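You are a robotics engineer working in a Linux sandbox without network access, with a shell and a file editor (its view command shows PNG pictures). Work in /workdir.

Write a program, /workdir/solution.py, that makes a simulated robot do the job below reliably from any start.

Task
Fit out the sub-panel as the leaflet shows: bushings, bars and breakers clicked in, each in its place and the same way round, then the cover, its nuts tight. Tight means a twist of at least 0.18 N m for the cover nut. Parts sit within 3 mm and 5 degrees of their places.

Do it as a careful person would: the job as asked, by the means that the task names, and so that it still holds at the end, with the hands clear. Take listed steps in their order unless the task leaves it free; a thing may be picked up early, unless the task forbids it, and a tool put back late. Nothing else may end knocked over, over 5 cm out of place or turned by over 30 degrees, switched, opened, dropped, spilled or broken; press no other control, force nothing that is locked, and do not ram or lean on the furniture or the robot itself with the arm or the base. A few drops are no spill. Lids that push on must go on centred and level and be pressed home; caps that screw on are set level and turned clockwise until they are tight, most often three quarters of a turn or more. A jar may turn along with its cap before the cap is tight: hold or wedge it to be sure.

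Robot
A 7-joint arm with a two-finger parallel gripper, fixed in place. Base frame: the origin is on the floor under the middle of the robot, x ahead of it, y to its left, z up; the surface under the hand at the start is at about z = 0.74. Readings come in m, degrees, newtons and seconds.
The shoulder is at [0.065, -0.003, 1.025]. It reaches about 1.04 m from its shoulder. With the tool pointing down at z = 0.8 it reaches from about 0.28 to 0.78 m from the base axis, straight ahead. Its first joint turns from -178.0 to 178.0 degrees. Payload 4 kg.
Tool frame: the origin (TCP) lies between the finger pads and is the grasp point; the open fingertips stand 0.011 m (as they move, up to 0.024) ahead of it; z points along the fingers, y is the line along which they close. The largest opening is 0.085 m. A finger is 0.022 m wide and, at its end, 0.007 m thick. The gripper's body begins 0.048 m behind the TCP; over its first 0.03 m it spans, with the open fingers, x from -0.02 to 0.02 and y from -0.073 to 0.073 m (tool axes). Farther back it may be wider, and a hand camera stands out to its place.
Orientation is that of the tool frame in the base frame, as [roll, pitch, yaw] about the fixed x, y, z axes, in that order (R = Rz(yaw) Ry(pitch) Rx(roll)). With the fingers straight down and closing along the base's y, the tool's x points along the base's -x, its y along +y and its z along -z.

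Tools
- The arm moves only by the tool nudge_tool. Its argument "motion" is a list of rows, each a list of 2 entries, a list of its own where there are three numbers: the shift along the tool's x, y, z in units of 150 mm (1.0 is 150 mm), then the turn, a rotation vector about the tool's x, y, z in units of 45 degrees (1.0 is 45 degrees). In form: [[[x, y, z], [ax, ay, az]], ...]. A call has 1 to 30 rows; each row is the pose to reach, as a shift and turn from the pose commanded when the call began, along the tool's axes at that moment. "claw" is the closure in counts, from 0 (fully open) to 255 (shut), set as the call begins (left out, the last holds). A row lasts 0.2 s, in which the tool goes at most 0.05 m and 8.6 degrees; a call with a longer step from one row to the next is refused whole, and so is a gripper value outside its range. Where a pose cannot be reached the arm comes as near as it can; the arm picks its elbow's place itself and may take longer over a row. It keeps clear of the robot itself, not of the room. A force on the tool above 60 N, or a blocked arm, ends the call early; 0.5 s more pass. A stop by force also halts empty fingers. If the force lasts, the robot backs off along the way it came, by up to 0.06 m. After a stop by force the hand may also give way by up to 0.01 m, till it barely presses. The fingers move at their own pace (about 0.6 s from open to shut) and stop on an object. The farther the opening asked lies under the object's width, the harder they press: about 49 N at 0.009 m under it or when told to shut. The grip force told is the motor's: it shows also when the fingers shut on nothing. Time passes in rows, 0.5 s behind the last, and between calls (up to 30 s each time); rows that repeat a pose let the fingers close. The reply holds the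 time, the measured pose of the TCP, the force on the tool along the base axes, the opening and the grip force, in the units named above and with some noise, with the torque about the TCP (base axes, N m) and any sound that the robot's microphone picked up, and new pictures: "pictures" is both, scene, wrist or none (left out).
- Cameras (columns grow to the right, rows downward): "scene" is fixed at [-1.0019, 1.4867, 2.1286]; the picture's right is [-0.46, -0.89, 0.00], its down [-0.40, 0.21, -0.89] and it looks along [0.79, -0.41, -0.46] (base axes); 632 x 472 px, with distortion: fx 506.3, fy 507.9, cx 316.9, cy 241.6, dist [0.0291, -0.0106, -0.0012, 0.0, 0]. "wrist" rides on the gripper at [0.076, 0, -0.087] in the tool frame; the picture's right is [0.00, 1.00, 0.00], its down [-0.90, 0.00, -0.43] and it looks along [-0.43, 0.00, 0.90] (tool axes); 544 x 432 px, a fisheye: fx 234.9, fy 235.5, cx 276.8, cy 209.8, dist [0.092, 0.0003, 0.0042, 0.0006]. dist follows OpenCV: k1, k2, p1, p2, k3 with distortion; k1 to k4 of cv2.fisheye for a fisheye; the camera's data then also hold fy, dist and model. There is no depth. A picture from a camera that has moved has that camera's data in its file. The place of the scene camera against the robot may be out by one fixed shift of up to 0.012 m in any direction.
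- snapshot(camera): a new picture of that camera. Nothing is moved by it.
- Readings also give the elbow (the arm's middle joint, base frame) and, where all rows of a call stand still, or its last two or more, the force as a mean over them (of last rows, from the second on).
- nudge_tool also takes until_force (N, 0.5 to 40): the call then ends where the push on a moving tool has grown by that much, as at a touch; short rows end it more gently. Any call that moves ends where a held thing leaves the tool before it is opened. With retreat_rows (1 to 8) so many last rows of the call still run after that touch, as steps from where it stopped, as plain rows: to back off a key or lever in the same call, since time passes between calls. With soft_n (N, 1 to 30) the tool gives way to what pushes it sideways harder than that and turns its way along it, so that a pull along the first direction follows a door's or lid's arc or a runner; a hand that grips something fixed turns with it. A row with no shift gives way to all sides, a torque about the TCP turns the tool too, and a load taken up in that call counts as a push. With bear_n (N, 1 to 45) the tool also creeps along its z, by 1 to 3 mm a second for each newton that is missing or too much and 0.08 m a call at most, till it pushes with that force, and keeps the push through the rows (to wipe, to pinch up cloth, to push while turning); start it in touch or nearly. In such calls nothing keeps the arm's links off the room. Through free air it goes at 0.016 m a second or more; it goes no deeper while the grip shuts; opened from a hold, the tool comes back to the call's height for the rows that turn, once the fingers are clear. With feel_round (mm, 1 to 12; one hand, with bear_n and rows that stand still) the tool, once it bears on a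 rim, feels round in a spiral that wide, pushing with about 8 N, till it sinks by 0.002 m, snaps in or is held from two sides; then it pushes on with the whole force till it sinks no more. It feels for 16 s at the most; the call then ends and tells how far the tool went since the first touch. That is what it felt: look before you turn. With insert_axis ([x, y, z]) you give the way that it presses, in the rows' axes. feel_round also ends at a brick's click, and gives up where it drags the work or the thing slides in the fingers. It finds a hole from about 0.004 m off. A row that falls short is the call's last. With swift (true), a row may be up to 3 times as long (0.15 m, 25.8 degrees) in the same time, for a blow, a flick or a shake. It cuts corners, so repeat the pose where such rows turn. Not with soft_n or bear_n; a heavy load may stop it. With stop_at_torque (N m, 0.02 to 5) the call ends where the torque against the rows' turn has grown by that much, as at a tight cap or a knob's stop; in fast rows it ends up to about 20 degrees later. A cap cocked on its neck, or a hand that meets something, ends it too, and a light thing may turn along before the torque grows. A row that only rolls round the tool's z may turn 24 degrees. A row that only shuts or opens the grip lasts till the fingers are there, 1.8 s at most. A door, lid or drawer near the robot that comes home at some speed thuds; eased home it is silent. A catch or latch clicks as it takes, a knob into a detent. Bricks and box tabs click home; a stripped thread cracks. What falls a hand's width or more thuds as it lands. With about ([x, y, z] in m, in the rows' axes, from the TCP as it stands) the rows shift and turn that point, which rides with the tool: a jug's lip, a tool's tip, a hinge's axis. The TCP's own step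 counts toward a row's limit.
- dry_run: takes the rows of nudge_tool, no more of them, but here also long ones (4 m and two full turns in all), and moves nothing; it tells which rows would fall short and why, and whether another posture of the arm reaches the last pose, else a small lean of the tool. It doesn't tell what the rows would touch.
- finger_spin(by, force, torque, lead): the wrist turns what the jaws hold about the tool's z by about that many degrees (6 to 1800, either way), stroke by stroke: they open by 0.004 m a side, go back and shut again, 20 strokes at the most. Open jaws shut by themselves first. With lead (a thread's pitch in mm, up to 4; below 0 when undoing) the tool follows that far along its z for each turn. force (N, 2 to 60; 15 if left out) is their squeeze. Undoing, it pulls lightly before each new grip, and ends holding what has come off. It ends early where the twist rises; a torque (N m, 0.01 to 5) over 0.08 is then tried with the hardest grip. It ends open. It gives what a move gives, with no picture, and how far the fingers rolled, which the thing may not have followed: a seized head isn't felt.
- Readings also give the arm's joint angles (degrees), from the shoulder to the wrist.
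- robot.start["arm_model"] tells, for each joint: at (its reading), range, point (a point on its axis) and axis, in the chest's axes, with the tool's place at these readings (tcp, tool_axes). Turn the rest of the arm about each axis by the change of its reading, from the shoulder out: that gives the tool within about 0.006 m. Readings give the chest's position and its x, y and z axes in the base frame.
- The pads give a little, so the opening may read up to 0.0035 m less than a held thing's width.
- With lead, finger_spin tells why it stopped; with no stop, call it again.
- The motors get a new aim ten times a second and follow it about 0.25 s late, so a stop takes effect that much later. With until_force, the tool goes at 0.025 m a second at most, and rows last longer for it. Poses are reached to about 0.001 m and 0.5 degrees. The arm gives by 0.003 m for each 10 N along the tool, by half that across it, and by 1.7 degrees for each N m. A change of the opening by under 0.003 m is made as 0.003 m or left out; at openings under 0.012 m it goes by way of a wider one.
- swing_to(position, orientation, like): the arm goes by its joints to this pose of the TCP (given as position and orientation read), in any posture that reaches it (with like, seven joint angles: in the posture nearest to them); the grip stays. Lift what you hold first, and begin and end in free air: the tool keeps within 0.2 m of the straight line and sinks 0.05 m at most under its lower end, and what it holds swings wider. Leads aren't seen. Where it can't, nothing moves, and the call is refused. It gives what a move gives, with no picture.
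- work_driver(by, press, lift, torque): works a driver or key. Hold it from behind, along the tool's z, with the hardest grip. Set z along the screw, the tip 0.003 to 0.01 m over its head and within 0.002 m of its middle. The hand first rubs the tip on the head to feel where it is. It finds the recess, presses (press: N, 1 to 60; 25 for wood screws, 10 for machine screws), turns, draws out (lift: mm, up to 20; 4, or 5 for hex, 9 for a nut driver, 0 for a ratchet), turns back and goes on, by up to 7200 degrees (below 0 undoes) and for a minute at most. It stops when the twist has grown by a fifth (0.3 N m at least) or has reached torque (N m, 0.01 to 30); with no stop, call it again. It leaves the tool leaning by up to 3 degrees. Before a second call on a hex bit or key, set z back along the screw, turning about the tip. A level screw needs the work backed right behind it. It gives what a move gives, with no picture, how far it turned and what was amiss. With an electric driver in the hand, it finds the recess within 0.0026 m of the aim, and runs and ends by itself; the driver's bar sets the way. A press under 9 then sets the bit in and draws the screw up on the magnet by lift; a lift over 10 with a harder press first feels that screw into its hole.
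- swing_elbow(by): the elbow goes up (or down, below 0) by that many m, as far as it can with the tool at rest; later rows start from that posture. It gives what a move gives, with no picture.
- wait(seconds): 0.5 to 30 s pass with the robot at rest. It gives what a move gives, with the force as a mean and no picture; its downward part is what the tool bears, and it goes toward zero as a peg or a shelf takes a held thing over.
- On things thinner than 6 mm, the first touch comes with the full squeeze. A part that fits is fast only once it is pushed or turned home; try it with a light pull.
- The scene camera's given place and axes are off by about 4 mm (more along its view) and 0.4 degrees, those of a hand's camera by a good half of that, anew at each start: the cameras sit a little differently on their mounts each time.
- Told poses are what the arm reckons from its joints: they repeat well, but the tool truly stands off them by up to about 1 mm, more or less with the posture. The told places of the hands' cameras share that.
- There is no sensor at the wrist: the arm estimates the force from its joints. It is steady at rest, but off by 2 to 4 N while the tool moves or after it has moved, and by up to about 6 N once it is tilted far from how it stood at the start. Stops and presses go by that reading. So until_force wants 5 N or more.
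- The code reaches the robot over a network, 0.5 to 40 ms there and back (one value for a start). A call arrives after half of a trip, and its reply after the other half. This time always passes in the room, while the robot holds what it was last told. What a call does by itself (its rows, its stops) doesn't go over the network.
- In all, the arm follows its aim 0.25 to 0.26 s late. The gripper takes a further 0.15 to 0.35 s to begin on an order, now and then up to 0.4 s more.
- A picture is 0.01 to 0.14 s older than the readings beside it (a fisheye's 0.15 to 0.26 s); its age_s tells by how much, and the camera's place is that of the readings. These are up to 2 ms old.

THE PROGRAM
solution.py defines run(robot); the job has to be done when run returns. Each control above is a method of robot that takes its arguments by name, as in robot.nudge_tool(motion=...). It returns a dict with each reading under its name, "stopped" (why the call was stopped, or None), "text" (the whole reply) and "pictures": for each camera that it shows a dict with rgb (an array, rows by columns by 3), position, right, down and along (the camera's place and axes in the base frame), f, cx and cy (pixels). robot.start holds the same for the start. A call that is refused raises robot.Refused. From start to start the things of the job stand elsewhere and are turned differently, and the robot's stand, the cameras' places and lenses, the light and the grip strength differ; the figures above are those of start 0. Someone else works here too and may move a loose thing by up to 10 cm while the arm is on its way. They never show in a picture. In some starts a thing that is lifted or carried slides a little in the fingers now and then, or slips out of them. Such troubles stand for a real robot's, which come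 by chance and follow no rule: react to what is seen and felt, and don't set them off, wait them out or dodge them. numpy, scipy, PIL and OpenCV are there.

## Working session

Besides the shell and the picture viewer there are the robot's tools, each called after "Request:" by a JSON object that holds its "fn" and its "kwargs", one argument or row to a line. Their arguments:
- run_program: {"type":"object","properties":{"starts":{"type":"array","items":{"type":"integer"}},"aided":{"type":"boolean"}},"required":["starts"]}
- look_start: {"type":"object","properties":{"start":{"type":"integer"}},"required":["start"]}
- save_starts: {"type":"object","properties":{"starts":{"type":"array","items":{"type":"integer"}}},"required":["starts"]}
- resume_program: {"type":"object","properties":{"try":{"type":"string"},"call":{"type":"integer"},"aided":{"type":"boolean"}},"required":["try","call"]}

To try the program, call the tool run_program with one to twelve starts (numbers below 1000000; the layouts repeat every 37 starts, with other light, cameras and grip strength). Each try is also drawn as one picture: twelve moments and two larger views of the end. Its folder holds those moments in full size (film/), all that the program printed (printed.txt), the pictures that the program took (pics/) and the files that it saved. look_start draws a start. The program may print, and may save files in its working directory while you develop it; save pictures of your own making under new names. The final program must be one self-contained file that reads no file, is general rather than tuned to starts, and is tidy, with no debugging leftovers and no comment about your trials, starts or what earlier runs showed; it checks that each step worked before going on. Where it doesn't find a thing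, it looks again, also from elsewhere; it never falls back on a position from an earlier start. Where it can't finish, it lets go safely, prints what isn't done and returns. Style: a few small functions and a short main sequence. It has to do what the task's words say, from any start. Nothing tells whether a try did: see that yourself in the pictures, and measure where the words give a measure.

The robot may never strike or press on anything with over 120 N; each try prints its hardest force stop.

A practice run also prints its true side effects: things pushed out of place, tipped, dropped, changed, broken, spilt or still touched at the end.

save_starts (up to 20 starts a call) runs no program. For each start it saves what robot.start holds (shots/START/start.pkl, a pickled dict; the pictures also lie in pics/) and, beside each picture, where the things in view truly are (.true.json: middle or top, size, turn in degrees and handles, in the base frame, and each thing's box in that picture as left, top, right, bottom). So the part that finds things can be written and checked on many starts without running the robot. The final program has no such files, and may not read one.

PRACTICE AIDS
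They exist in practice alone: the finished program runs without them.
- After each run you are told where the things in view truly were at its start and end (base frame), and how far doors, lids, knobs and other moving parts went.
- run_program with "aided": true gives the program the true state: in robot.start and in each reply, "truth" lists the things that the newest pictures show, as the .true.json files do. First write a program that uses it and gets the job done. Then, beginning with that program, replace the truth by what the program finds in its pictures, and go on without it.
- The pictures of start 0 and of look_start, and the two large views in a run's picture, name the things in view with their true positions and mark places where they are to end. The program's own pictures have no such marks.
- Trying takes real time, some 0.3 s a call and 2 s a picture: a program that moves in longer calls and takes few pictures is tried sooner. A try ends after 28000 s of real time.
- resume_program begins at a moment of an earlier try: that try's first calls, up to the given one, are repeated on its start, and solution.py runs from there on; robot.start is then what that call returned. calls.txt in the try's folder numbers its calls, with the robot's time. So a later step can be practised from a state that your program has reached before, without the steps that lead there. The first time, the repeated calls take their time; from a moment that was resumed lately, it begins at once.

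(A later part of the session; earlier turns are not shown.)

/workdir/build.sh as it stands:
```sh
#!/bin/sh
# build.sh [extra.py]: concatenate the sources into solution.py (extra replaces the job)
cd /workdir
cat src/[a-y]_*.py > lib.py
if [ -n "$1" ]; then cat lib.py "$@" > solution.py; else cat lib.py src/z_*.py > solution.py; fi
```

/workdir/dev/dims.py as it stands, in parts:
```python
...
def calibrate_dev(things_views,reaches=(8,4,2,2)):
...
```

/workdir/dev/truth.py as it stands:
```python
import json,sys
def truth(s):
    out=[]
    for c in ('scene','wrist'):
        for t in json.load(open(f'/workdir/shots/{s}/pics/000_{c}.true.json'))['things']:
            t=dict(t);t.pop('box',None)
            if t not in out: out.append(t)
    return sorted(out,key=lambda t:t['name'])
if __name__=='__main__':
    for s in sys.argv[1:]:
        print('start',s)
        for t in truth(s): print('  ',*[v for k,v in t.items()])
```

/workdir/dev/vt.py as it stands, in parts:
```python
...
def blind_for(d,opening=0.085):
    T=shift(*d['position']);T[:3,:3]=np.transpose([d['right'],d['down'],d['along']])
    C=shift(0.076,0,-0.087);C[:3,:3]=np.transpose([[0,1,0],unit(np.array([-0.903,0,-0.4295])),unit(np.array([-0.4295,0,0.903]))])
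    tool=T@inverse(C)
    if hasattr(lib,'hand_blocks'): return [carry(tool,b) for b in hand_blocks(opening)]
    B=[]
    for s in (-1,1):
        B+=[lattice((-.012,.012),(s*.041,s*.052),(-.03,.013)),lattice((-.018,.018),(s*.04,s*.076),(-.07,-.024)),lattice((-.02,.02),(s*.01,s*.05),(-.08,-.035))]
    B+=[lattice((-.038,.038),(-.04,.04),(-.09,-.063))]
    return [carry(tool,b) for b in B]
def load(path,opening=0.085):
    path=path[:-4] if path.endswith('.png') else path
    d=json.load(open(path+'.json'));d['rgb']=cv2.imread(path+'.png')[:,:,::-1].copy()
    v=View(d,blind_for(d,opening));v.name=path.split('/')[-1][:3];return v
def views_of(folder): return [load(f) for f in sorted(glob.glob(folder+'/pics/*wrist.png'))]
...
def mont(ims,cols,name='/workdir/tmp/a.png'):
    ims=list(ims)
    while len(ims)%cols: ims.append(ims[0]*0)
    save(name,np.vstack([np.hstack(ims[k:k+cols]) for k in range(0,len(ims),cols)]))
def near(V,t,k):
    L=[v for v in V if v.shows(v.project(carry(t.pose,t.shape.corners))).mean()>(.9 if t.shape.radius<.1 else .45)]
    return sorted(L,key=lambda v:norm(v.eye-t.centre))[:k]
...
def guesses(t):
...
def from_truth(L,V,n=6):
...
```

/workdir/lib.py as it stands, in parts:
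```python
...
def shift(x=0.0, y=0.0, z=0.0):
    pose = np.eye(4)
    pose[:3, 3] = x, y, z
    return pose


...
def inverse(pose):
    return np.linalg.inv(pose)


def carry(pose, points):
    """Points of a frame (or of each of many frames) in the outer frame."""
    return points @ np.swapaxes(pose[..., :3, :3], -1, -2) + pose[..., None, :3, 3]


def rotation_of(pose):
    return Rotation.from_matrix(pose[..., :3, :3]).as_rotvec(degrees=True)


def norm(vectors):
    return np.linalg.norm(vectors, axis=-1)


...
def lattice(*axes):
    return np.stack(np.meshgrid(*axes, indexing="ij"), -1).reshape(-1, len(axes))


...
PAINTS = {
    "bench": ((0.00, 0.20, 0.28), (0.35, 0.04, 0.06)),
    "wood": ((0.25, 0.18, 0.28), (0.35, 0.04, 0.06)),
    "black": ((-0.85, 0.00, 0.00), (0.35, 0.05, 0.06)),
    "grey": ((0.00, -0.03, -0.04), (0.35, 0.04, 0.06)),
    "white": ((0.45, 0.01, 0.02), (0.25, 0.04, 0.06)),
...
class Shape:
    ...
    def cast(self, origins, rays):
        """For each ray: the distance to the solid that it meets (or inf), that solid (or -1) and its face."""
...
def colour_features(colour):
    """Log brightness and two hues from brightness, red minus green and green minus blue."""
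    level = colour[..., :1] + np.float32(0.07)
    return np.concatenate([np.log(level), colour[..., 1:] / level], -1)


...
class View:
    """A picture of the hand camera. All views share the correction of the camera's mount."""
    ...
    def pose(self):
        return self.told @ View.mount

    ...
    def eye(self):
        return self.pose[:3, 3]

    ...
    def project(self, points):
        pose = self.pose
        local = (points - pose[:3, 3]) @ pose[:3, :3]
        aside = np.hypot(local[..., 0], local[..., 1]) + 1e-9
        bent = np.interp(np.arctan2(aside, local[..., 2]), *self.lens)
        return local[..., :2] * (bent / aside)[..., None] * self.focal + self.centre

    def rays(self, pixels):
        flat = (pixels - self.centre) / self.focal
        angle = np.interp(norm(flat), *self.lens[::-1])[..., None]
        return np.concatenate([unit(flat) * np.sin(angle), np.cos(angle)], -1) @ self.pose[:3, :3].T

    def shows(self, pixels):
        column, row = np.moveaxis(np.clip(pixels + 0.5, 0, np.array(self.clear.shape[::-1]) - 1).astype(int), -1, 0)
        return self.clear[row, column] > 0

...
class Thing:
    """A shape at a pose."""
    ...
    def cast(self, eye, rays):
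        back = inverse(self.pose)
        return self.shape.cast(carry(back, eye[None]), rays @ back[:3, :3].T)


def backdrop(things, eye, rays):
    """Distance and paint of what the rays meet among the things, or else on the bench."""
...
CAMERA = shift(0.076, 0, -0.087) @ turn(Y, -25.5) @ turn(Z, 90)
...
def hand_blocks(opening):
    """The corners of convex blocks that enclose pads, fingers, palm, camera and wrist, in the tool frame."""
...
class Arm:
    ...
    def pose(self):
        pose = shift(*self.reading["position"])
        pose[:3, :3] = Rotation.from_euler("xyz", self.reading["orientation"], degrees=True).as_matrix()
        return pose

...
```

View /workdir/tmp/a.png

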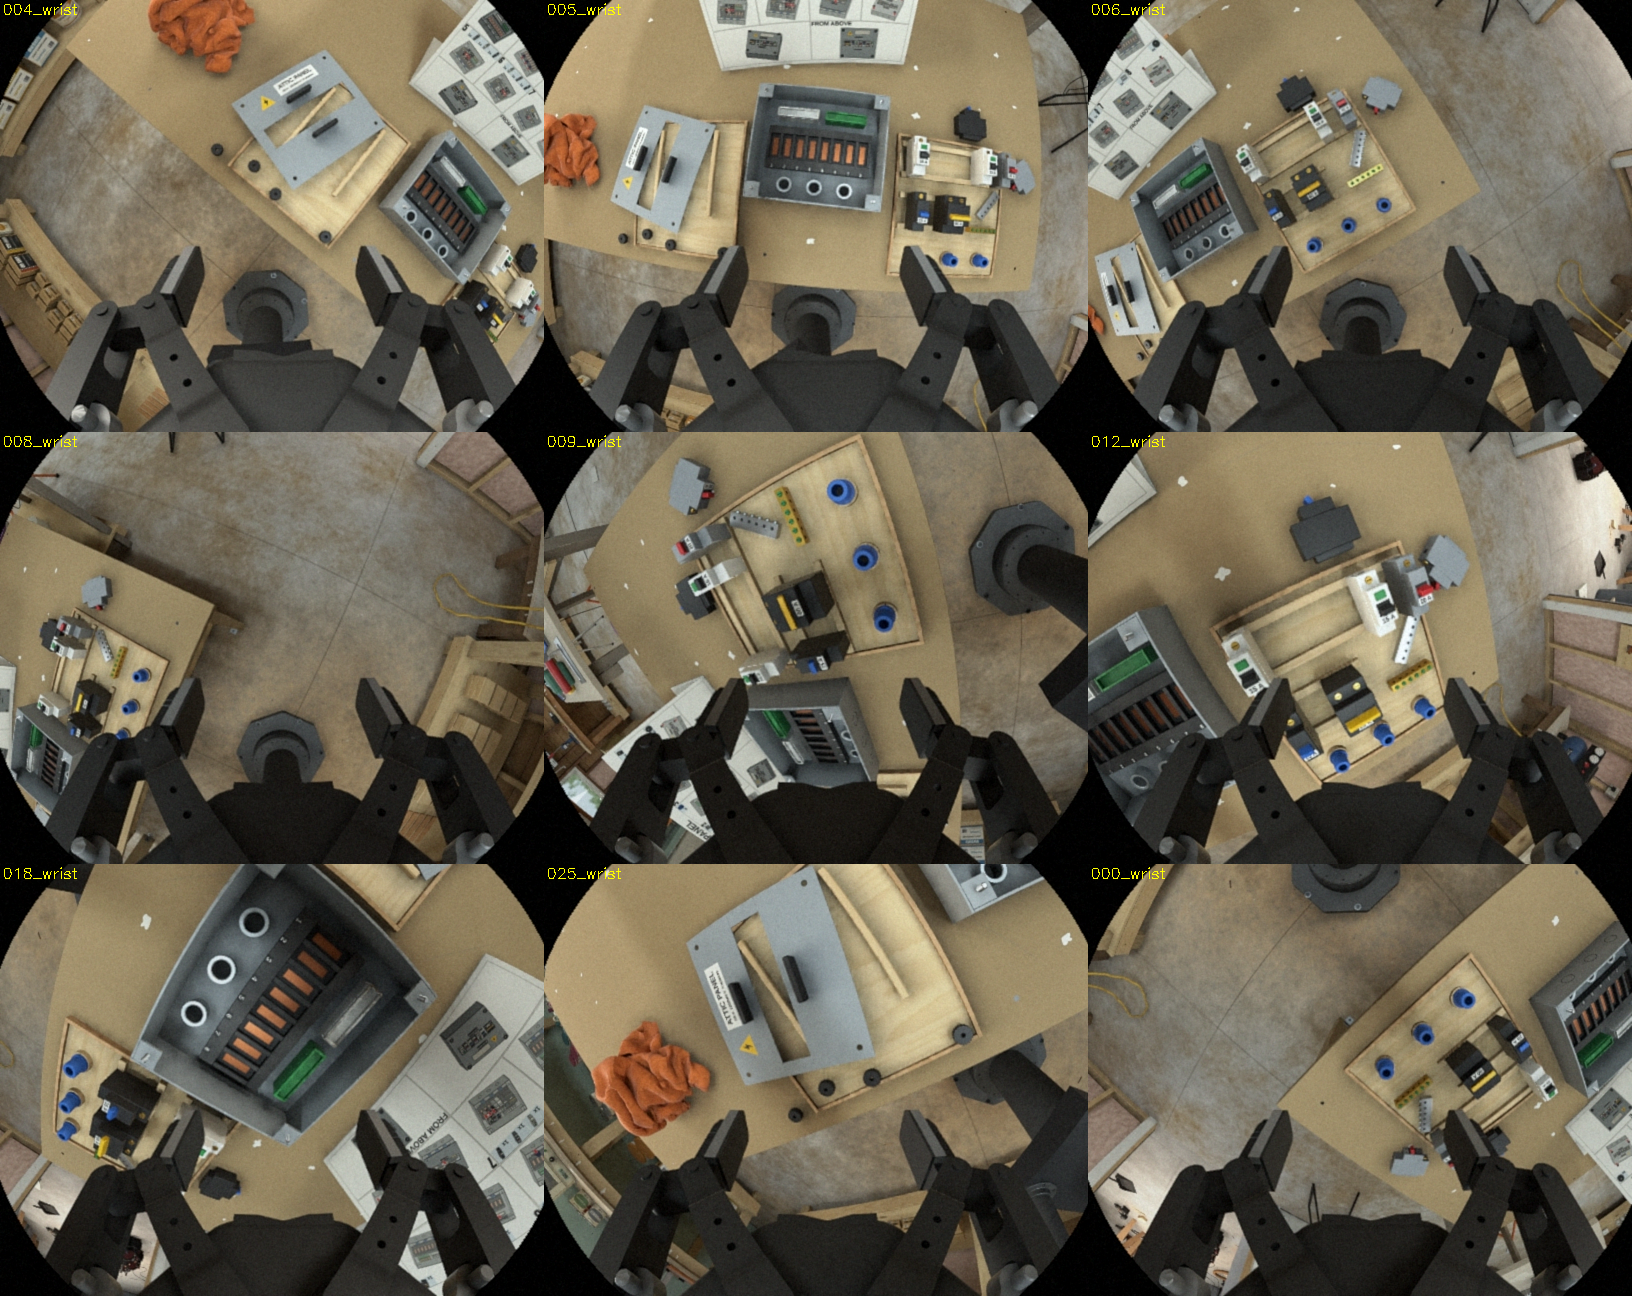

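```bash
cd /workdir && cat > dev/alltruth.py <<'E'
import json,os,sys
sys.path.insert(0,'/workdir/dev')
from truth import truth
import numpy as np
def alltruth(s):
    L=truth(s)
    f=f'/workdir/data/{s}/truth.json'
    if os.path.exists(f):
        M=json.load(open(f))
    else: M=[]
    out=[]
    for t in M+L:
        t=dict(t);t.pop('box',None)
        if not any(o['name']==t['name'] and np.linalg.norm(np.subtract(o['centre'],t['centre']))<.004 for o in out): out.append(t)
    return out
if __name__=='__main__':
    for s in range(25):
        L=alltruth(s)
        odd=[(t['name'].split()[0][:4]+t['name'].split()[-1][:3],round(np.hypot(*t['centre'][:2]),2),int(t['tilt']),round(t['foot_top_z'][0]*1000-740)) for t in L if t['tilt']>1 or not (5<=round(t['foot_top_z'][0]*1000-740)<=7) and 'can' not in t['name']]
        print(s,len(L),' '.join('%s:r%.2f/t%d/z%d'%o for o in odd))
E
python3 dev/alltruth.py; for s in 16 17 20; do ls data/$s/pics | grep -c wrist.png; done
```

```text
0 18 panecov:r0.77/t5/z0 outlbre:r0.77/t90/z0 arcbre:r0.87/t90/z0 neutbar:r0.72/t90/z6 cablbus:r0.72/t69/z-3 groubar:r0.64/t90/z6 cablbus:r0.64/t97/z3
1 16 panecov:r0.73/t0/z18 outlbre:r0.75/t98/z-2 arcbre:r0.75/t97/z-2 neutbar:r0.50/t90/z6 cablbus:r0.66/t97/z-3 cablbus:r0.46/t97/z3
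2 16 panecov:r0.77/t2/z10 lighbre:r0.88/t90/z0 outlbre:r0.85/t90/z0 neutbar:r0.74/t90/z6 covenut:r0.69/t0/z0
3 17 panecov:r0.74/t2/z11 lighbre:r0.85/t83/z-1 covenut:r0.64/t30/z-5 outlbre:r0.81/t0/z0 arcbre:r0.92/t90/z0
4 17 panecov:r0.77/t0/z18 lighbre:r0.78/t2/z6 cablbus:r0.62/t97/z3 outlbre:r0.93/t90/z0 neutbar:r0.77/t90/z6 cablbus:r0.77/t97/z-3 covenut:r0.57/t7/z5
5 16 panecov:r0.73/t0/z18 outlbre:r0.81/t0/z0 cablbus:r0.56/t97/z3 arcbre:r0.84/t90/z0 groubar:r0.63/t90/z6 cablbus:r0.47/t99/z3 cablbus:r0.55/t97/z3
6 16 panecov:r0.83/t0/z18 lighbre:r0.84/t90/z0 covenut:r0.76/t0/z0 outlbre:r0.72/t90/z0 cablbus:r0.57/t97/z3 neutbar:r0.69/t90/z6 cablbus:r0.54/t91/z6
7 16 panecov:r0.76/t0/z18 outlbre:r0.67/t98/z-2 cablbus:r0.71/t97/z-3 groubar:r0.52/t90/z6 cablbus:r0.44/t90/z6
8 16 panecov:r0.76/t6/z0 lighbre:r0.75/t90/z0 outlbre:r0.68/t90/z0 lighbre:r0.54/t90/z0 groubar:r0.52/t90/z6 cablbus:r0.45/t97/z3
9 16 panecov:r0.72/t0/z18 covenut:r0.64/t0/z0 cablbus:r0.56/t97/z3 groubar:r0.64/t90/z6 cablbus:r0.47/t100/z2 cablbus:r0.84/t97/z-3
10 16 panecov:r0.67/t0/z18 outlbre:r0.78/t98/z-2 cablbus:r0.62/t100/z3 arcbre:r0.83/t90/z0 cablbus:r0.52/t97/z3 cablbus:r0.54/t97/z3
11 16 panecov:r0.73/t5/z7 doubbre:r0.78/t90/z0 outlbre:r0.64/t98/z-2 outlbre:r0.77/t83/z-1 cablbus:r0.49/t97/z3
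12 16 panecov:r0.78/t2/z10 doubbre:r0.74/t90/z0 covenut:r0.73/t0/z0 outlbre:r0.51/t90/z0 cablbus:r0.47/t97/z3 outlbre:r0.62/t83/z-1 neutbar:r0.56/t90/z6 cablbus:r0.40/t97/z3
13 16 panecov:r0.68/t0/z18 lighbre:r0.81/t90/z0 outlbre:r0.76/t90/z0 groubar:r0.61/t90/z6 neutbar:r0.75/t90/z0 cablbus:r0.52/t97/z3
14 16 panecov:r0.88/t0/z18 lighbre:r0.82/t90/z0 arcbre:r0.86/t90/z0 outlbre:r0.66/t90/z0 cablbus:r0.53/t97/z3 groubar:r0.56/t90/z6 neutbar:r0.63/t90/z6 cablbus:r0.72/t90/z6
15 16 panecov:r0.75/t0/z18 lighbre:r0.72/t90/z0 covenut:r0.71/t6/z5 outlbre:r0.69/t0/z0 cablbus:r0.43/t97/z2 covenut:r0.78/t0/z0
16 16 cablbus:r0.52/t97/z3 cablbus:r0.42/t86/z5 cablbus:r0.44/t97/z3 covenut:r0.69/t0/z0 groubar:r0.76/t90/z0 neutbar:r0.49/t90/z6 outlbre:r0.70/t82/z-1 panecov:r0.74/t0/z18
17 16 arcbre:r0.66/t2/z6 cablbus:r0.55/t97/z3 cablbus:r0.47/t97/z3 covenut:r0.70/t27/z-5 groubar:r0.53/t90/z6 lighbre:r0.75/t96/z-2 outlbre:r0.70/t82/z-1 outlbre:r0.60/t90/z0 panecov:r0.78/t6/z2
18 16 panecov:r0.75/t0/z18 lighbre:r0.81/t90/z0 lighbre:r0.66/t90/z0 cablbus:r0.50/t97/z1 cablbus:r0.75/t112/z-4
19 16 panecov:r0.77/t0/z18 lighbre:r0.86/t90/z0 outlbre:r0.83/t90/z0 cablbus:r0.82/t97/z-3 cablbus:r0.62/t97/z3
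20 16 cablbus:r0.43/t97/z3 cablbus:r0.39/t97/z1 cablbus:r0.42/t97/z3 neutbar:r0.70/t90/z0 outlbre:r0.55/t82/z-1 panecov:r0.69/t0/z18
21 16 panecov:r0.74/t4/z9 covenut:r0.66/t0/z0 outlbre:r0.67/t83/z-1 cablbus:r0.41/t97/z3 outlbre:r0.59/t90/z0 arcbre:r0.71/t90/z0 neutbar:r0.61/t90/z6 cablbus:r0.39/t97/z3 cablbus:r0.67/t97/z-3
22 16 panecov:r0.74/t0/z18 covenut:r0.65/t6/z5 arcbre:r0.72/t98/z-2 arcbre:r0.59/t90/z6 neutbar:r0.74/t90/z0
23 16 panecov:r0.82/t6/z0 lighbre:r0.89/t90/z0 covenut:r0.66/t6/z5 outlbre:r0.78/t90/z0 cablbus:r0.55/t97/z3 cablbus:r0.61/t97/z3
24 16 panecov:r0.72/t6/z0 lighbre:r0.65/t90/z6 covenut:r0.59/t7/z5 outlbre:r0.75/t98/z-2 cablbus:r0.51/t86/z5 neutbar:r0.80/t90/z0 cablbus:r0.48/t97/z3
19
19
19
```

```bash
cd /workdir && cat > dev/v1.py <<'E'
from vt import *
ims=[]
for s in map(int,sys.argv[1:]):
    V=views_of(f'data/{s}')
    im=V[8].rgb[:330].copy();cv2.putText(im,str(s),(2,20),0,.7,(255,255,0),2);ims.append(im)
mont(ims,3)
E
cd /workdir && PYTHONPATH=dev python3 dev/v1.py 0 3 5 8 10 11 12 14 17 21 22 24
```

```text
Traceback (most recent call last):
  File "/workdir/dev/v1.py", line 1, in <module>
    from vt import *
  File "/workdir/dev/vt.py", line 3, in <module>
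    from lib import *
  File "/workdir/lib.py", line 11, in <module>
    import cv2
ModuleNotFoundError: No module named 'cv2'
```

View /workdir/tmp/a.png

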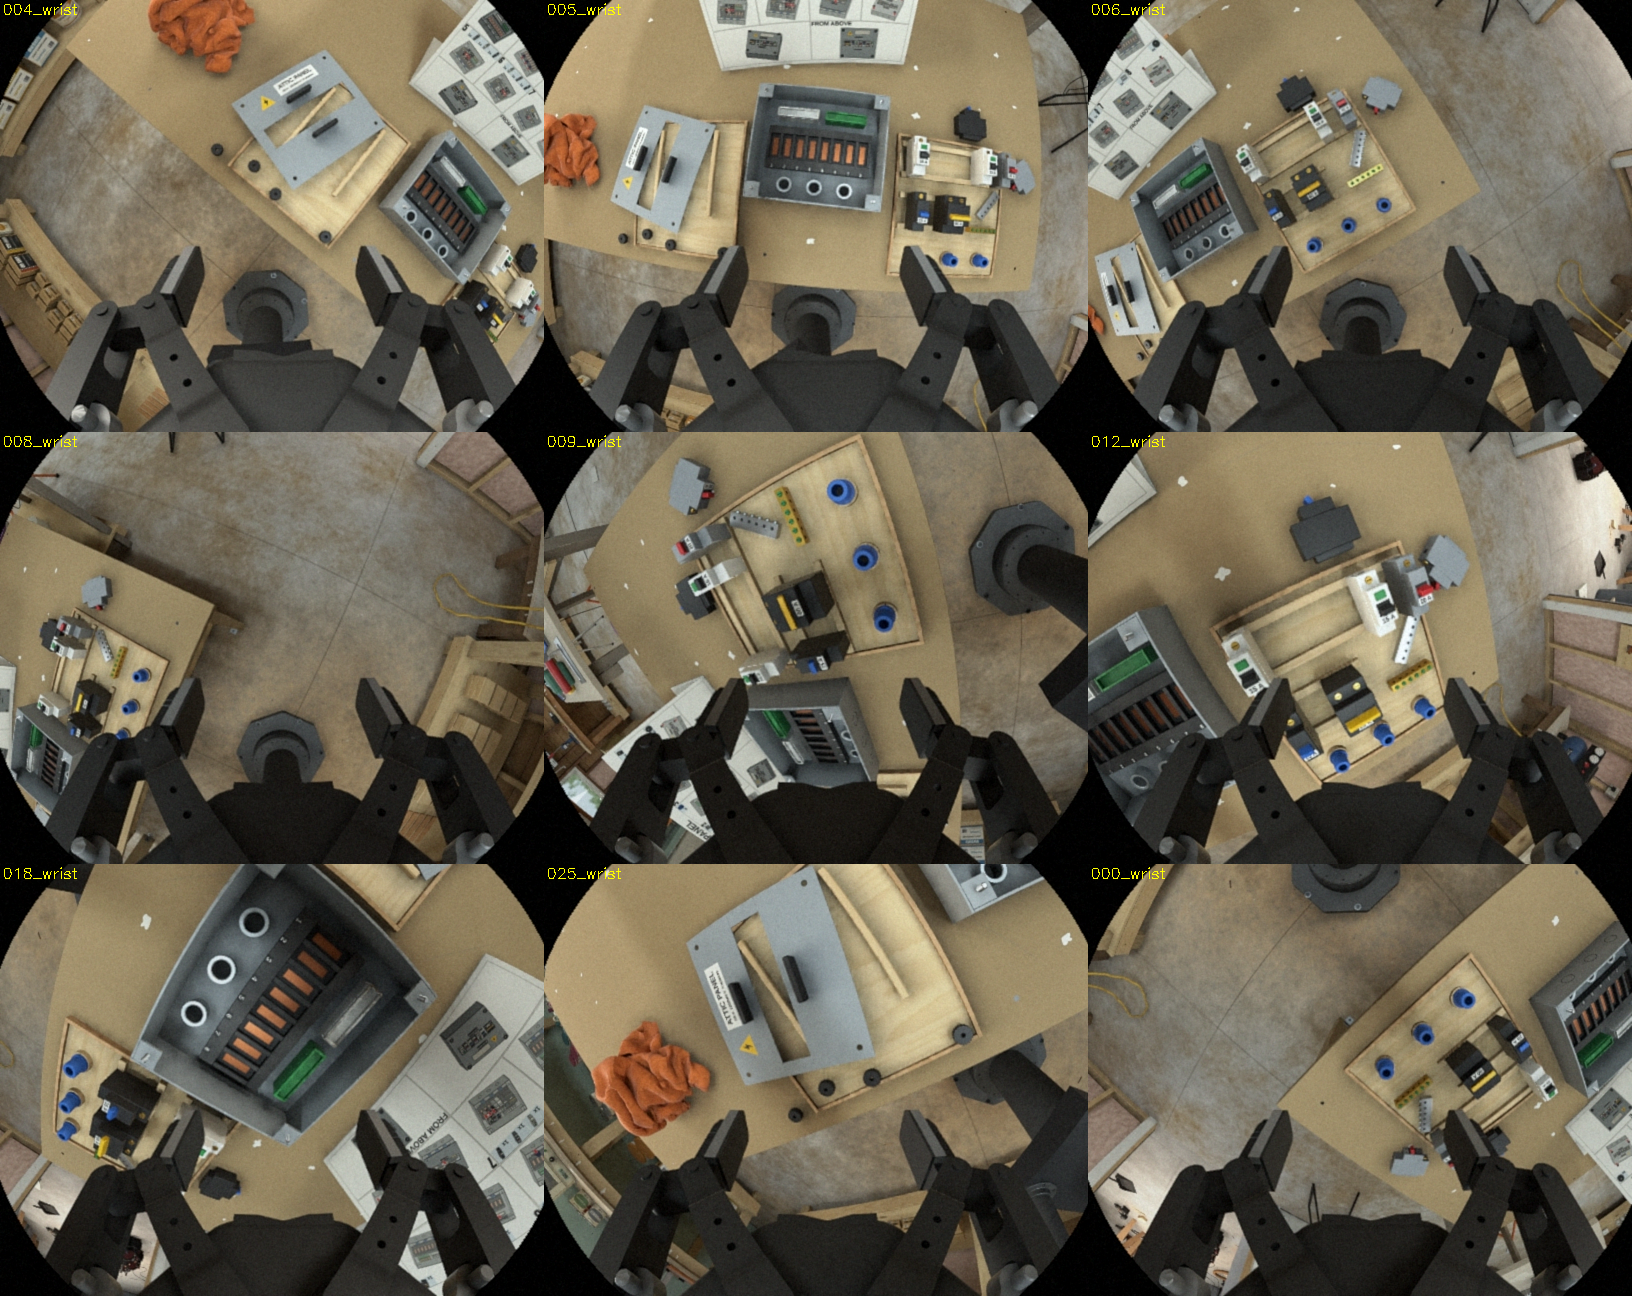

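```bash
cd /workdir && python3 dev/v1.py 0 3 5 8 10 11 12 14 17 21 22 24
```

```text
(no output)
```

View /workdir/tmp/a.png

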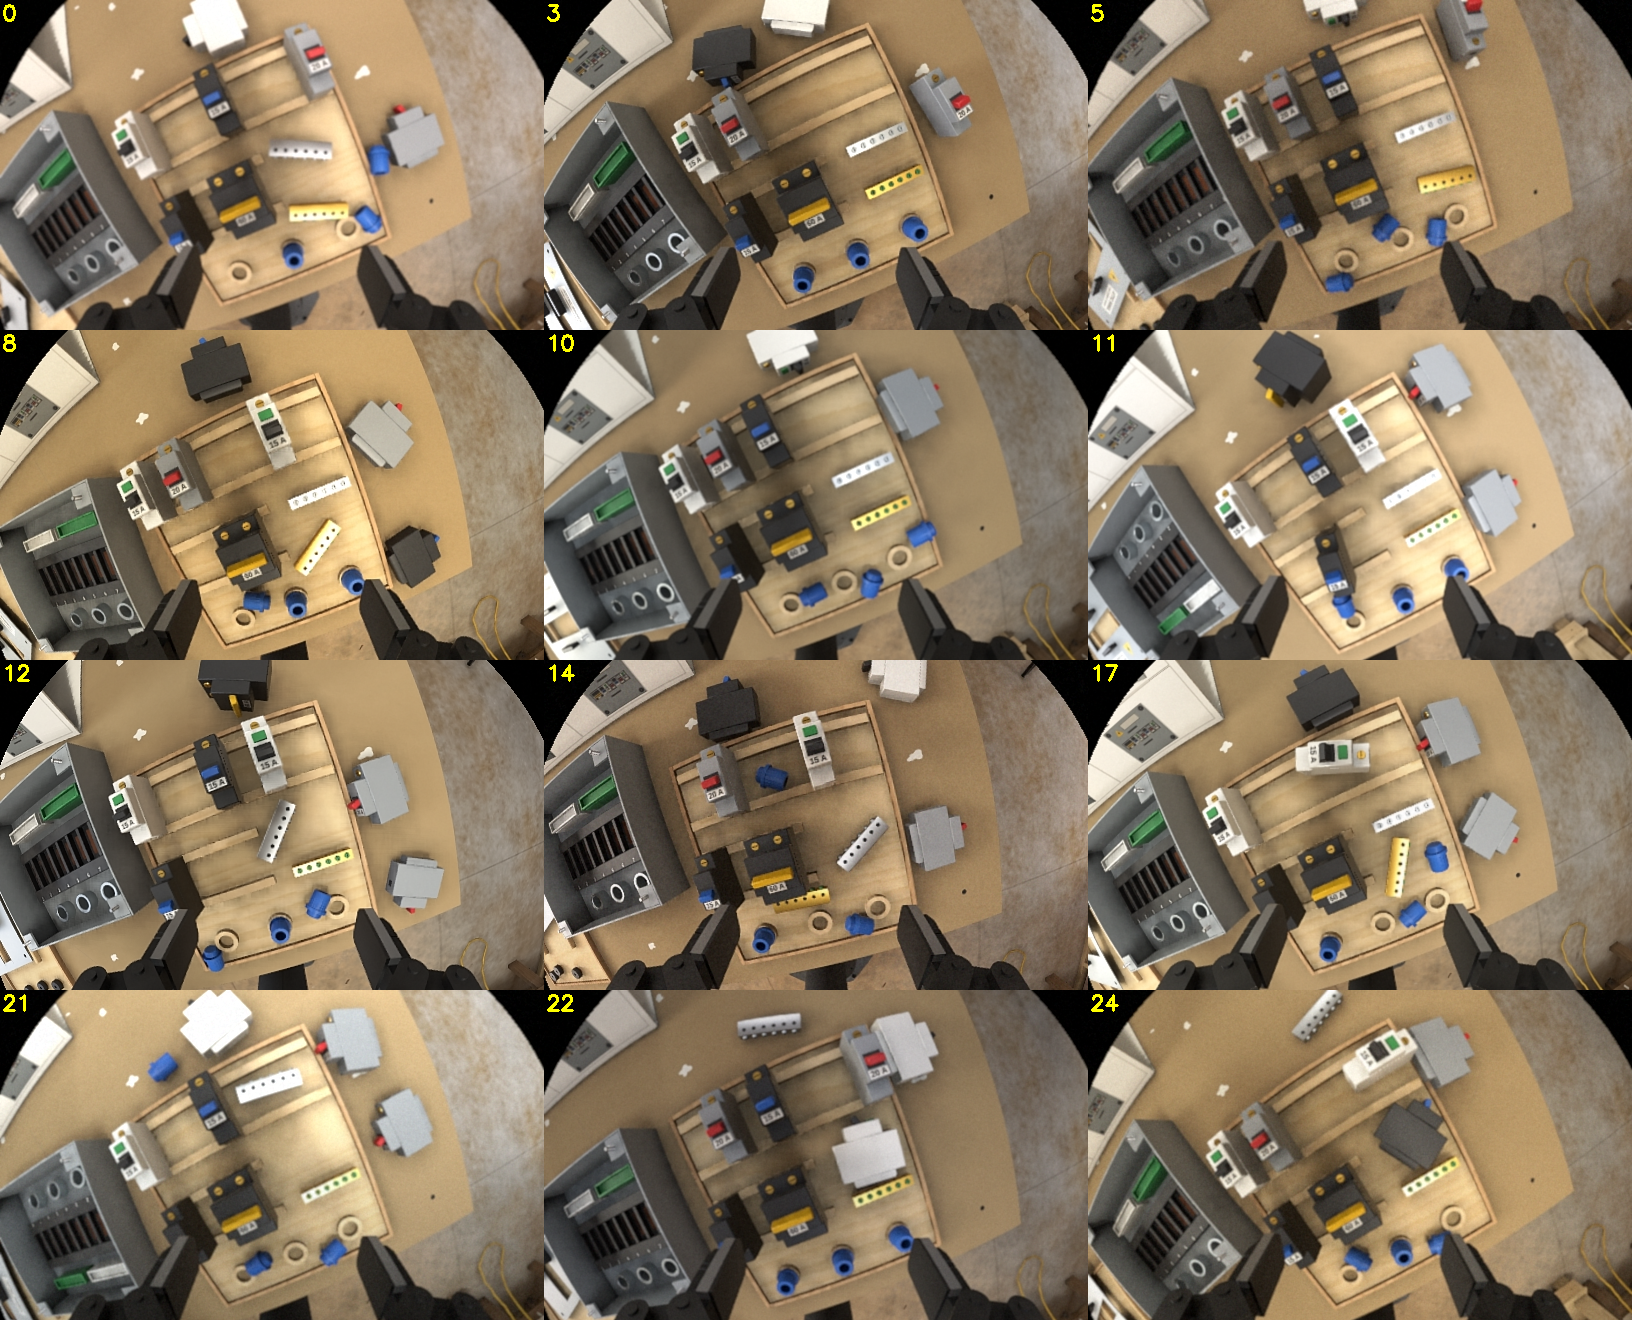

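```bash
cd /workdir && ./build.sh dev/exlib.py dev/ex6.py && cat > dev/ref.py <<'E'
from dims import *
from alltruth import alltruth
import vt
def blind_for(d,opening=0.085):
    T=shift(*d['position']);T[:3,:3]=np.transpose([d['right'],d['down'],d['along']])
    tool=T@inverse(CAMERA)
    return [carry(tool,b) for b in hand_blocks(opening)[:-2]]
vt.blind_for=blind_for
for s in map(int,sys.argv[1:]):
    t0=time.time()
    View.mount=np.eye(4);V=views_of(f'data/{s}');L=alltruth(s)
    can=guesses([t for t in L if t['name']=='sub-panel can'][0])[0];can.pose[2,3]=.74
    m=calibrate_dev([(can,near(V,can,8))])
    T=from_truth([t for t in L if t['name']!='sub-panel can'],V)
    can.share=m;T=[can]+T
    pickle.dump((View.mount,[(t.kind,t.pose,t.share) for t in T]),open(f'tmp/ref{s}.pkl','wb'))
    print(s,'%.0fs'%(time.time()-t0),(View.mount[:3,3]*1000).round(1),rotation_of(View.mount).round(2),' '.join('%s%.2f'%(t.kind[:2],t.share) for t in T),flush=True)
E
sed -i 's/for b in hand_blocks(opening)\]/for b in hand_blocks(opening)[:-2]]/' dev/vt.py
export OMP_NUM_THREADS=1 OPENBLAS_NUM_THREADS=1; (python3 dev/ref.py $(seq 0 2 24) > tmp/o1 &  python3 dev/ref.py $(seq 1 2 24) > tmp/o2; wait); sort -n tmp/o1 tmp/o2
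```

```text
0 2s [-1.4 -0.4 -1.9] [-0.27  0.15 -0.04] ca0.52 do0.31 li0.32 nu0.35 ar0.40 ou0.31 li0.31 bu0.27 nu0.40 nu0.43 nu0.37 co0.56 bu0.36 ou0.38 ar0.45 ne0.38 gr0.44 bu0.34
1 2s [ 2.4 -0.9 -0.7] [-0.26  0.1  -0.09] ca0.61 co0.66 do0.41 li0.45 nu0.51 ar0.49 li0.42 bu0.42 ou0.42 gr0.51 nu0.57 ne0.52 ar0.55 bu0.50 bu0.54 ou0.55
2 2s [-1.8 -0.1 -5.1] [-0.17  0.16  0.06] ca0.61 do0.36 nu0.51 ar0.47 ou0.43 li0.38 bu0.39 ar0.52 gr0.49 bu0.38 bu0.37 nu0.59 co0.62 li0.51 ou0.37 ne0.46
3 2s [ 2.   0.  -0.1] [0.11 0.08 0.11] ca0.59 do0.38 ar0.46 ou0.55 li0.38 bu0.41 ou0.47 gr0.55 ne0.44 bu0.40 bu0.43 nu0.60 nu0.57 co0.68 nu0.45 li0.35 ar0.48
4 2s [0.5 0.  0.4] [-0.07 -0.03 -0.1 ] ca0.67 co0.69 do0.45 nu0.59 ar0.50 ou0.49 li0.49 ar0.58 gr0.57 bu0.44 nu0.59 li0.44 nu0.70 ou0.52 ne0.53 bu0.54 bu0.56
5 2s [ 0.3  1.4 -2.9] [-0.42  0.16  0.16] ca0.54 co0.61 do0.32 li0.34 nu0.42 ar0.41 ou0.38 li0.32 ou0.36 ne0.35 nu0.42 ar0.41 gr0.45 bu0.40 bu0.39 bu0.40
6 2s [1.5 3.9 0.1] [-0.2   0.09 -0.11] ca0.61 co0.63 do0.44 nu0.65 ar0.48 li0.44 ou0.44 ar0.63 gr0.55 bu0.40 nu0.51 li0.39 ou0.22 ne0.53 bu0.51 bu0.51
7 2s [1.8 0.7 1.4] [ 0.03 -0.15  0.02] ca0.59 co0.64 do0.39 li0.38 nu0.48 ar0.46 li0.38 ou0.39 ar0.52 ne0.39 bu0.36 nu0.48 gr0.45 bu0.44 bu0.40 ou0.51
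8 2s [-1.9 -1.   1.4] [-0.07  0.03  0.06] ca0.58 do0.38 nu0.52 ar0.47 bu0.41 ou0.43 ar0.54 ne0.44 bu0.41 nu0.51 co0.70 li0.55 ou0.51 li0.48 gr0.53 bu0.54
9 2s [2.6 1.  1.9] [-0.23 -0.04  0.1 ] ca0.62 co0.60 do0.36 li0.40 nu0.53 ar0.48 ou0.44 li0.36 ou0.42 ar0.46 ne0.40 nu0.44 gr0.49 bu0.54 bu0.56 bu0.50
10 2s [ 0.9 -1.1  0.3] [-0.17 -0.12 -0.03] ca0.55 co0.61 do0.34 li0.36 nu0.44 ar0.42 li0.34 ou0.39 gr0.46 ne0.36 nu0.48 ar0.39 bu0.39 bu0.43 ou0.48 bu0.39
11 2s [ 1.3  0.7 -2.3] [ 0.08 -0.44  0.31] ca0.53 li0.36 nu0.41 ar0.43 li0.34 bu0.29 ar0.46 gr0.42 ne0.30 bu0.29 nu0.42 co0.58 ou0.30 do0.30 bu0.38 ou0.45
12 2s [ 0.8 -1.2 -0.3] [-0.11  0.16  0.29] ca0.63 li0.49 nu0.71 ar0.47 li0.43 ar0.52 gr0.58 bu0.45 nu0.59 co0.71 ou0.51 do0.44 ou0.59 ne0.56 bu0.51 bu0.54
13 2s [ 1.5  3.4 -7.7] [ 0.03 -0.08 -0.18] ca0.64 co0.58 do0.37 nu0.51 ar0.50 li0.41 bu0.43 ou0.42 ar0.53 bu0.40 nu0.51 li0.53 ou0.54 gr0.47 ne0.56 bu0.44
14 2s [ 2.2  0.8 -0.2] [-0.21 -0.12  0.1 ] ca0.57 co0.67 do0.35 nu0.48 li0.41 ou0.42 ar0.49 bu0.43 nu0.45 li0.47 ar0.60 ou0.54 gr0.55 ne0.51 bu0.37 bu0.55
15 2s [ 1.8  1.1 -3.7] [-0.17  0.03 -0.13] ca0.56 co0.53 do0.32 ar0.38 ou0.38 li0.31 bu0.32 ou0.35 ar0.45 gr0.44 ne0.31 bu0.31 nu0.54 nu0.48 li0.38 bu0.35
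16 2s [-1.2 -0.5 -2.9] [-0.3   0.32  0.05] ca0.56 ar0.45 ar0.45 nu0.58 nu0.52 do0.35 li0.35 li0.37 ou0.38 co0.54 ou0.34 bu0.37 gr0.39 ne0.42 bu0.39 bu0.40
17 2s [ 0.4  2.1 -1.9] [-0.16  0.02  0.43] ca0.58 ar0.45 bu0.36 nu0.49 do0.39 li0.37 ne0.41 ar0.48 co0.66 nu0.56 ou0.41 gr0.48 ou0.48 li0.25 bu0.49 bu0.49
18 2s [ 3.   1.6 -1.6] [0.03 0.09 0.03] ca0.66 co0.59 do0.49 nu0.60 ar0.54 ou0.46 ou0.45 ar0.55 gr0.56 ne0.48 bu0.47 nu0.58 li0.54 li0.52 bu0.59 bu0.59
19 2s [-0.3 -0.  -3.2] [-0.16  0.16  0.23] ca0.61 co0.65 do0.44 nu0.55 ar0.48 li0.42 ou0.43 ar0.53 gr0.51 ne0.43 bu0.40 nu0.56 li0.40 ou0.44 bu0.44 bu0.49
20 2s [ 1.1  2.1 -0.7] [ 0.07 -0.    0.04] ca0.64 ar0.49 ar0.50 nu0.54 nu0.52 do0.41 gr0.56 li0.42 li0.39 ou0.44 co0.67 ou0.39 ne0.54 bu0.48 bu0.51 bu0.52
21 2s [0.4 0.  1.3] [-0.2  -0.08  0.23] ca0.54 do0.34 li0.35 nu0.47 ar0.39 li0.33 gr0.42 nu0.43 co0.59 ou0.34 ou0.33 ar0.49 ne0.40 bu0.39 bu0.37 bu0.40
22 2s [-3.1 -0.2  4.7] [-0.09  0.2   0.1 ] ca0.56 co0.57 do0.37 li0.33 ou0.39 li0.36 bu0.33 ou0.37 gr0.48 bu0.34 bu0.35 nu0.42 nu0.48 ar0.41 ne0.50 ar0.57
23 2s [ 0.7 -0.1 -0.2] [0.09 0.21 0.28] ca0.53 do0.34 ar0.41 li0.35 bu0.33 ou0.40 ar0.47 gr0.48 ne0.37 nu0.40 co0.61 nu0.34 li0.45 ou0.45 bu0.39 bu0.37
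24 2s [ 1.1  1.7 -1. ] [-0.03  0.22 -0.18] ca0.54 do0.32 ar0.45 li0.35 ou0.38 ar0.48 gr0.44 bu0.32 nu0.43 co0.61 nu0.47 bu0.41 li0.34 ne0.48 bu0.37 ou0.50
```

```bash
cd /workdir && cat >> dev/vt.py <<'E'
def ref(s):
    View.mount,L=pickle.load(open(f'/workdir/tmp/ref{s}.pkl','rb'))
    return views_of(f'/workdir/data/{s}'),[Thing(k,p) for k,p,_ in L]
E
cat > dev/col.py <<'E'
from vt import *
import collections
D=collections.defaultdict(list)
rng=np.random.default_rng(0)
for s in range(25):
    V,T=ref(s)
    for v in V[1:]:
        px=lattice(np.arange(0,544.),np.arange(0,432.)).reshape(544,432,2)[::1,::1]
        F=colour_features(v.rgb@v.balance).transpose(1,0,2)
        for t in T:
            if v not in near(V,t,4): continue
            c=v.project(carry(t.pose,t.shape.corners));lo=np.clip(c.min(0)-6,0,None).astype(int);hi=(c.max(0)+6).astype(int)
            p=px[lo[0]:hi[0],lo[1]:hi[1]];sh=p.shape[:2];p=p.reshape(-1,2)
            r=v.rays(p);d,so,fa=t.cast(v.eye,r)
            od,_=backdrop([o for o in T if o is not t],v.eye,r)
            pa=np.where((so>=0)&(d<od)&v.shows(p),t.shape.paint[so],99).reshape(sh).astype(np.uint8)
            ok=(cv2.erode(pa,np.ones((3,3)))==cv2.dilate(pa,np.ones((3,3))))&(pa<99)
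            f=F[lo[0]:hi[0],lo[1]:hi[1]]
            for k in np.unique(pa[ok]):
                g=f[ok&(pa==k)];D[(list(PAINTS)[k],t.kind)].append(g[rng.choice(len(g),min(len(g),60))])
D={k:np.concatenate(v) for k,v in D.items()}
pickle.dump(D,open('tmp/col.pkl','wb'))
np.set_printoptions(precision=2,suppress=True,floatmode='fixed',linewidth=200)
for k in sorted(D):
    q=np.percentile(D[k],[5,50,95],0)
    print('%-7s%-18s%6d'%(*k,len(D[k])),q[:,0],q[:,1],q[:,2])
E
time python3 dev/col.py
```

```text
black  arc fault breaker   9264 [-1.42 -0.76 -0.40] [-0.03  0.02  0.09] [-0.02  0.02  0.12]
black  bushing             5942 [-2.07 -1.54 -1.02] [-0.47 -0.27 -0.01] [-1.17 -0.77 -0.05]
black  can                 6000 [-1.63 -0.73 -0.23] [-0.03  0.02  0.14] [-0.04  0.02  0.09]
black  cover               5839 [-1.48 -0.87 -0.38] [-0.03  0.01  0.08] [-0.03  0.02  0.09]
black  double breaker      5940 [-1.44 -0.80 -0.53] [-0.02  0.04  0.19] [-0.02  0.04  0.26]
black  ground bar             8 [-1.34 -0.26  0.02] [0.02 0.17 0.57] [0.17 0.51 0.71]
black  lighting breaker   11760 [-1.44 -0.75 -0.39] [-0.03  0.03  0.19] [-0.03  0.04  0.26]
black  neutral bar           38 [-1.43 -0.52 -0.04] [-0.08 -0.00  0.07] [-0.06 -0.00  0.10]
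black  nut                11618 [-1.48 -0.85 -0.42] [-0.01  0.04  0.16] [-0.02  0.04  0.20]
black  outlet breaker        17 [-1.48 -1.24 -1.03] [0.01 0.09 0.19] [-0.02  0.08  0.16]
blue   bushing            17820 [-0.76 -0.25  0.05] [-0.38 -0.30 -0.17] [-0.71 -0.59 -0.42]
blue   lighting breaker    8838 [-0.96 -0.18  0.08] [-0.39 -0.29 -0.19] [-0.71 -0.56 -0.41]
brass  arc fault breaker   1588 [-0.55 -0.13  0.45] [0.07 0.22 0.32] [0.29 0.45 0.64]
brass  double breaker      1438 [-0.44 -0.13  0.14] [0.19 0.24 0.33] [0.42 0.50 0.68]
brass  ground bar          6000 [-0.50 -0.06  0.57] [-0.02  0.25  0.37] [0.13 0.53 0.62]
brass  lighting breaker    1196 [-0.50 -0.08  0.59] [0.01 0.22 0.32] [0.18 0.47 0.63]
brass  outlet breaker      1240 [-0.65 -0.11  0.46] [0.05 0.22 0.32] [0.32 0.46 0.65]
copper can                 6000 [-0.93  0.04  0.52] [0.01 0.50 0.64] [0.12 0.28 0.33]
green  arc fault breaker   6477 [-0.37 -0.20  0.04] [-0.73 -0.61 -0.35] [0.31 0.48 0.58]
green  can                 6000 [-1.29 -0.53 -0.21] [-0.79 -0.58 -0.36] [0.29 0.46 0.64]
green  ground bar          2088 [-0.62 -0.36 -0.12] [-0.54 -0.34 -0.15] [0.40 0.55 0.66]
grey   can                 6000 [-1.17 -0.44  0.22] [-0.07 -0.03  0.01] [-0.05 -0.00  0.05]
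grey   cover               5940 [-0.09  0.20  0.36] [-0.05 -0.03 -0.00] [-0.03 -0.01  0.02]
grey   outlet breaker     11940 [-0.71  0.12  0.32] [-0.04 -0.01  0.11] [-0.03 -0.00  0.14]
red    outlet breaker      7960 [-1.03 -0.27  0.02] [0.75 1.08 1.35] [-0.03 -0.00  0.10]
steel  can                 6000 [-0.42  0.08  0.56] [-0.03  0.00  0.06] [-0.03  0.01  0.06]
steel  neutral bar         6000 [-0.31  0.28  0.68] [-0.05  0.00  0.13] [-0.04  0.01  0.22]
white  arc fault breaker  11700 [-0.61  0.28  0.67] [-0.03  0.02  0.12] [-0.00  0.05  0.17]
white  can                 6000 [-0.72 -0.09  0.45] [-0.02  0.01  0.07] [0.01 0.04 0.09]
white  cover               5400 [-0.08  0.45  0.62] [-0.03  0.01  0.03] [-0.01  0.03  0.06]
white  double breaker      5479 [-0.27  0.14  0.48] [-0.01  0.02  0.05] [0.02 0.05 0.08]
white  lighting breaker    7066 [-0.15  0.31  0.57] [-0.03  0.00  0.03] [-0.01  0.03  0.06]
white  outlet breaker      5566 [-0.32  0.30  0.60] [-0.02  0.01  0.08] [-0.01  0.02  0.08]
yellow cover               5084 [-0.69  0.14  0.30] [0.09 0.22 0.31] [0.47 0.74 0.96]
yellow double breaker      5760 [-0.93  0.08  0.31] [0.18 0.29 0.39] [0.55 0.72 0.93]
real	0m25.643s
user	0m37.316s
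sys	0m0.144s
```

```bash
cd /workdir && cat > dev/v2.py <<'E'
from vt import *
ims=[]
for s,i in ((11,8),(22,5),(0,6)):
    V,T=ref(s);v=V[i];F=colour_features(cv2.GaussianBlur(v.rgb,(0,0),.7)@v.balance)
    ims+=[v.rgb,cv2.applyColorMap(np.clip((F[...,1]+.1)*500,0,255).astype(np.uint8),cv2.COLORMAP_TURBO)[...,::-1],cv2.applyColorMap(np.clip((F[...,2]+.05)*400,0,255).astype(np.uint8),cv2.COLORMAP_TURBO)[...,::-1]]
mont(ims,3)
E
python3 dev/v2.py
```

```text
(no output)
```

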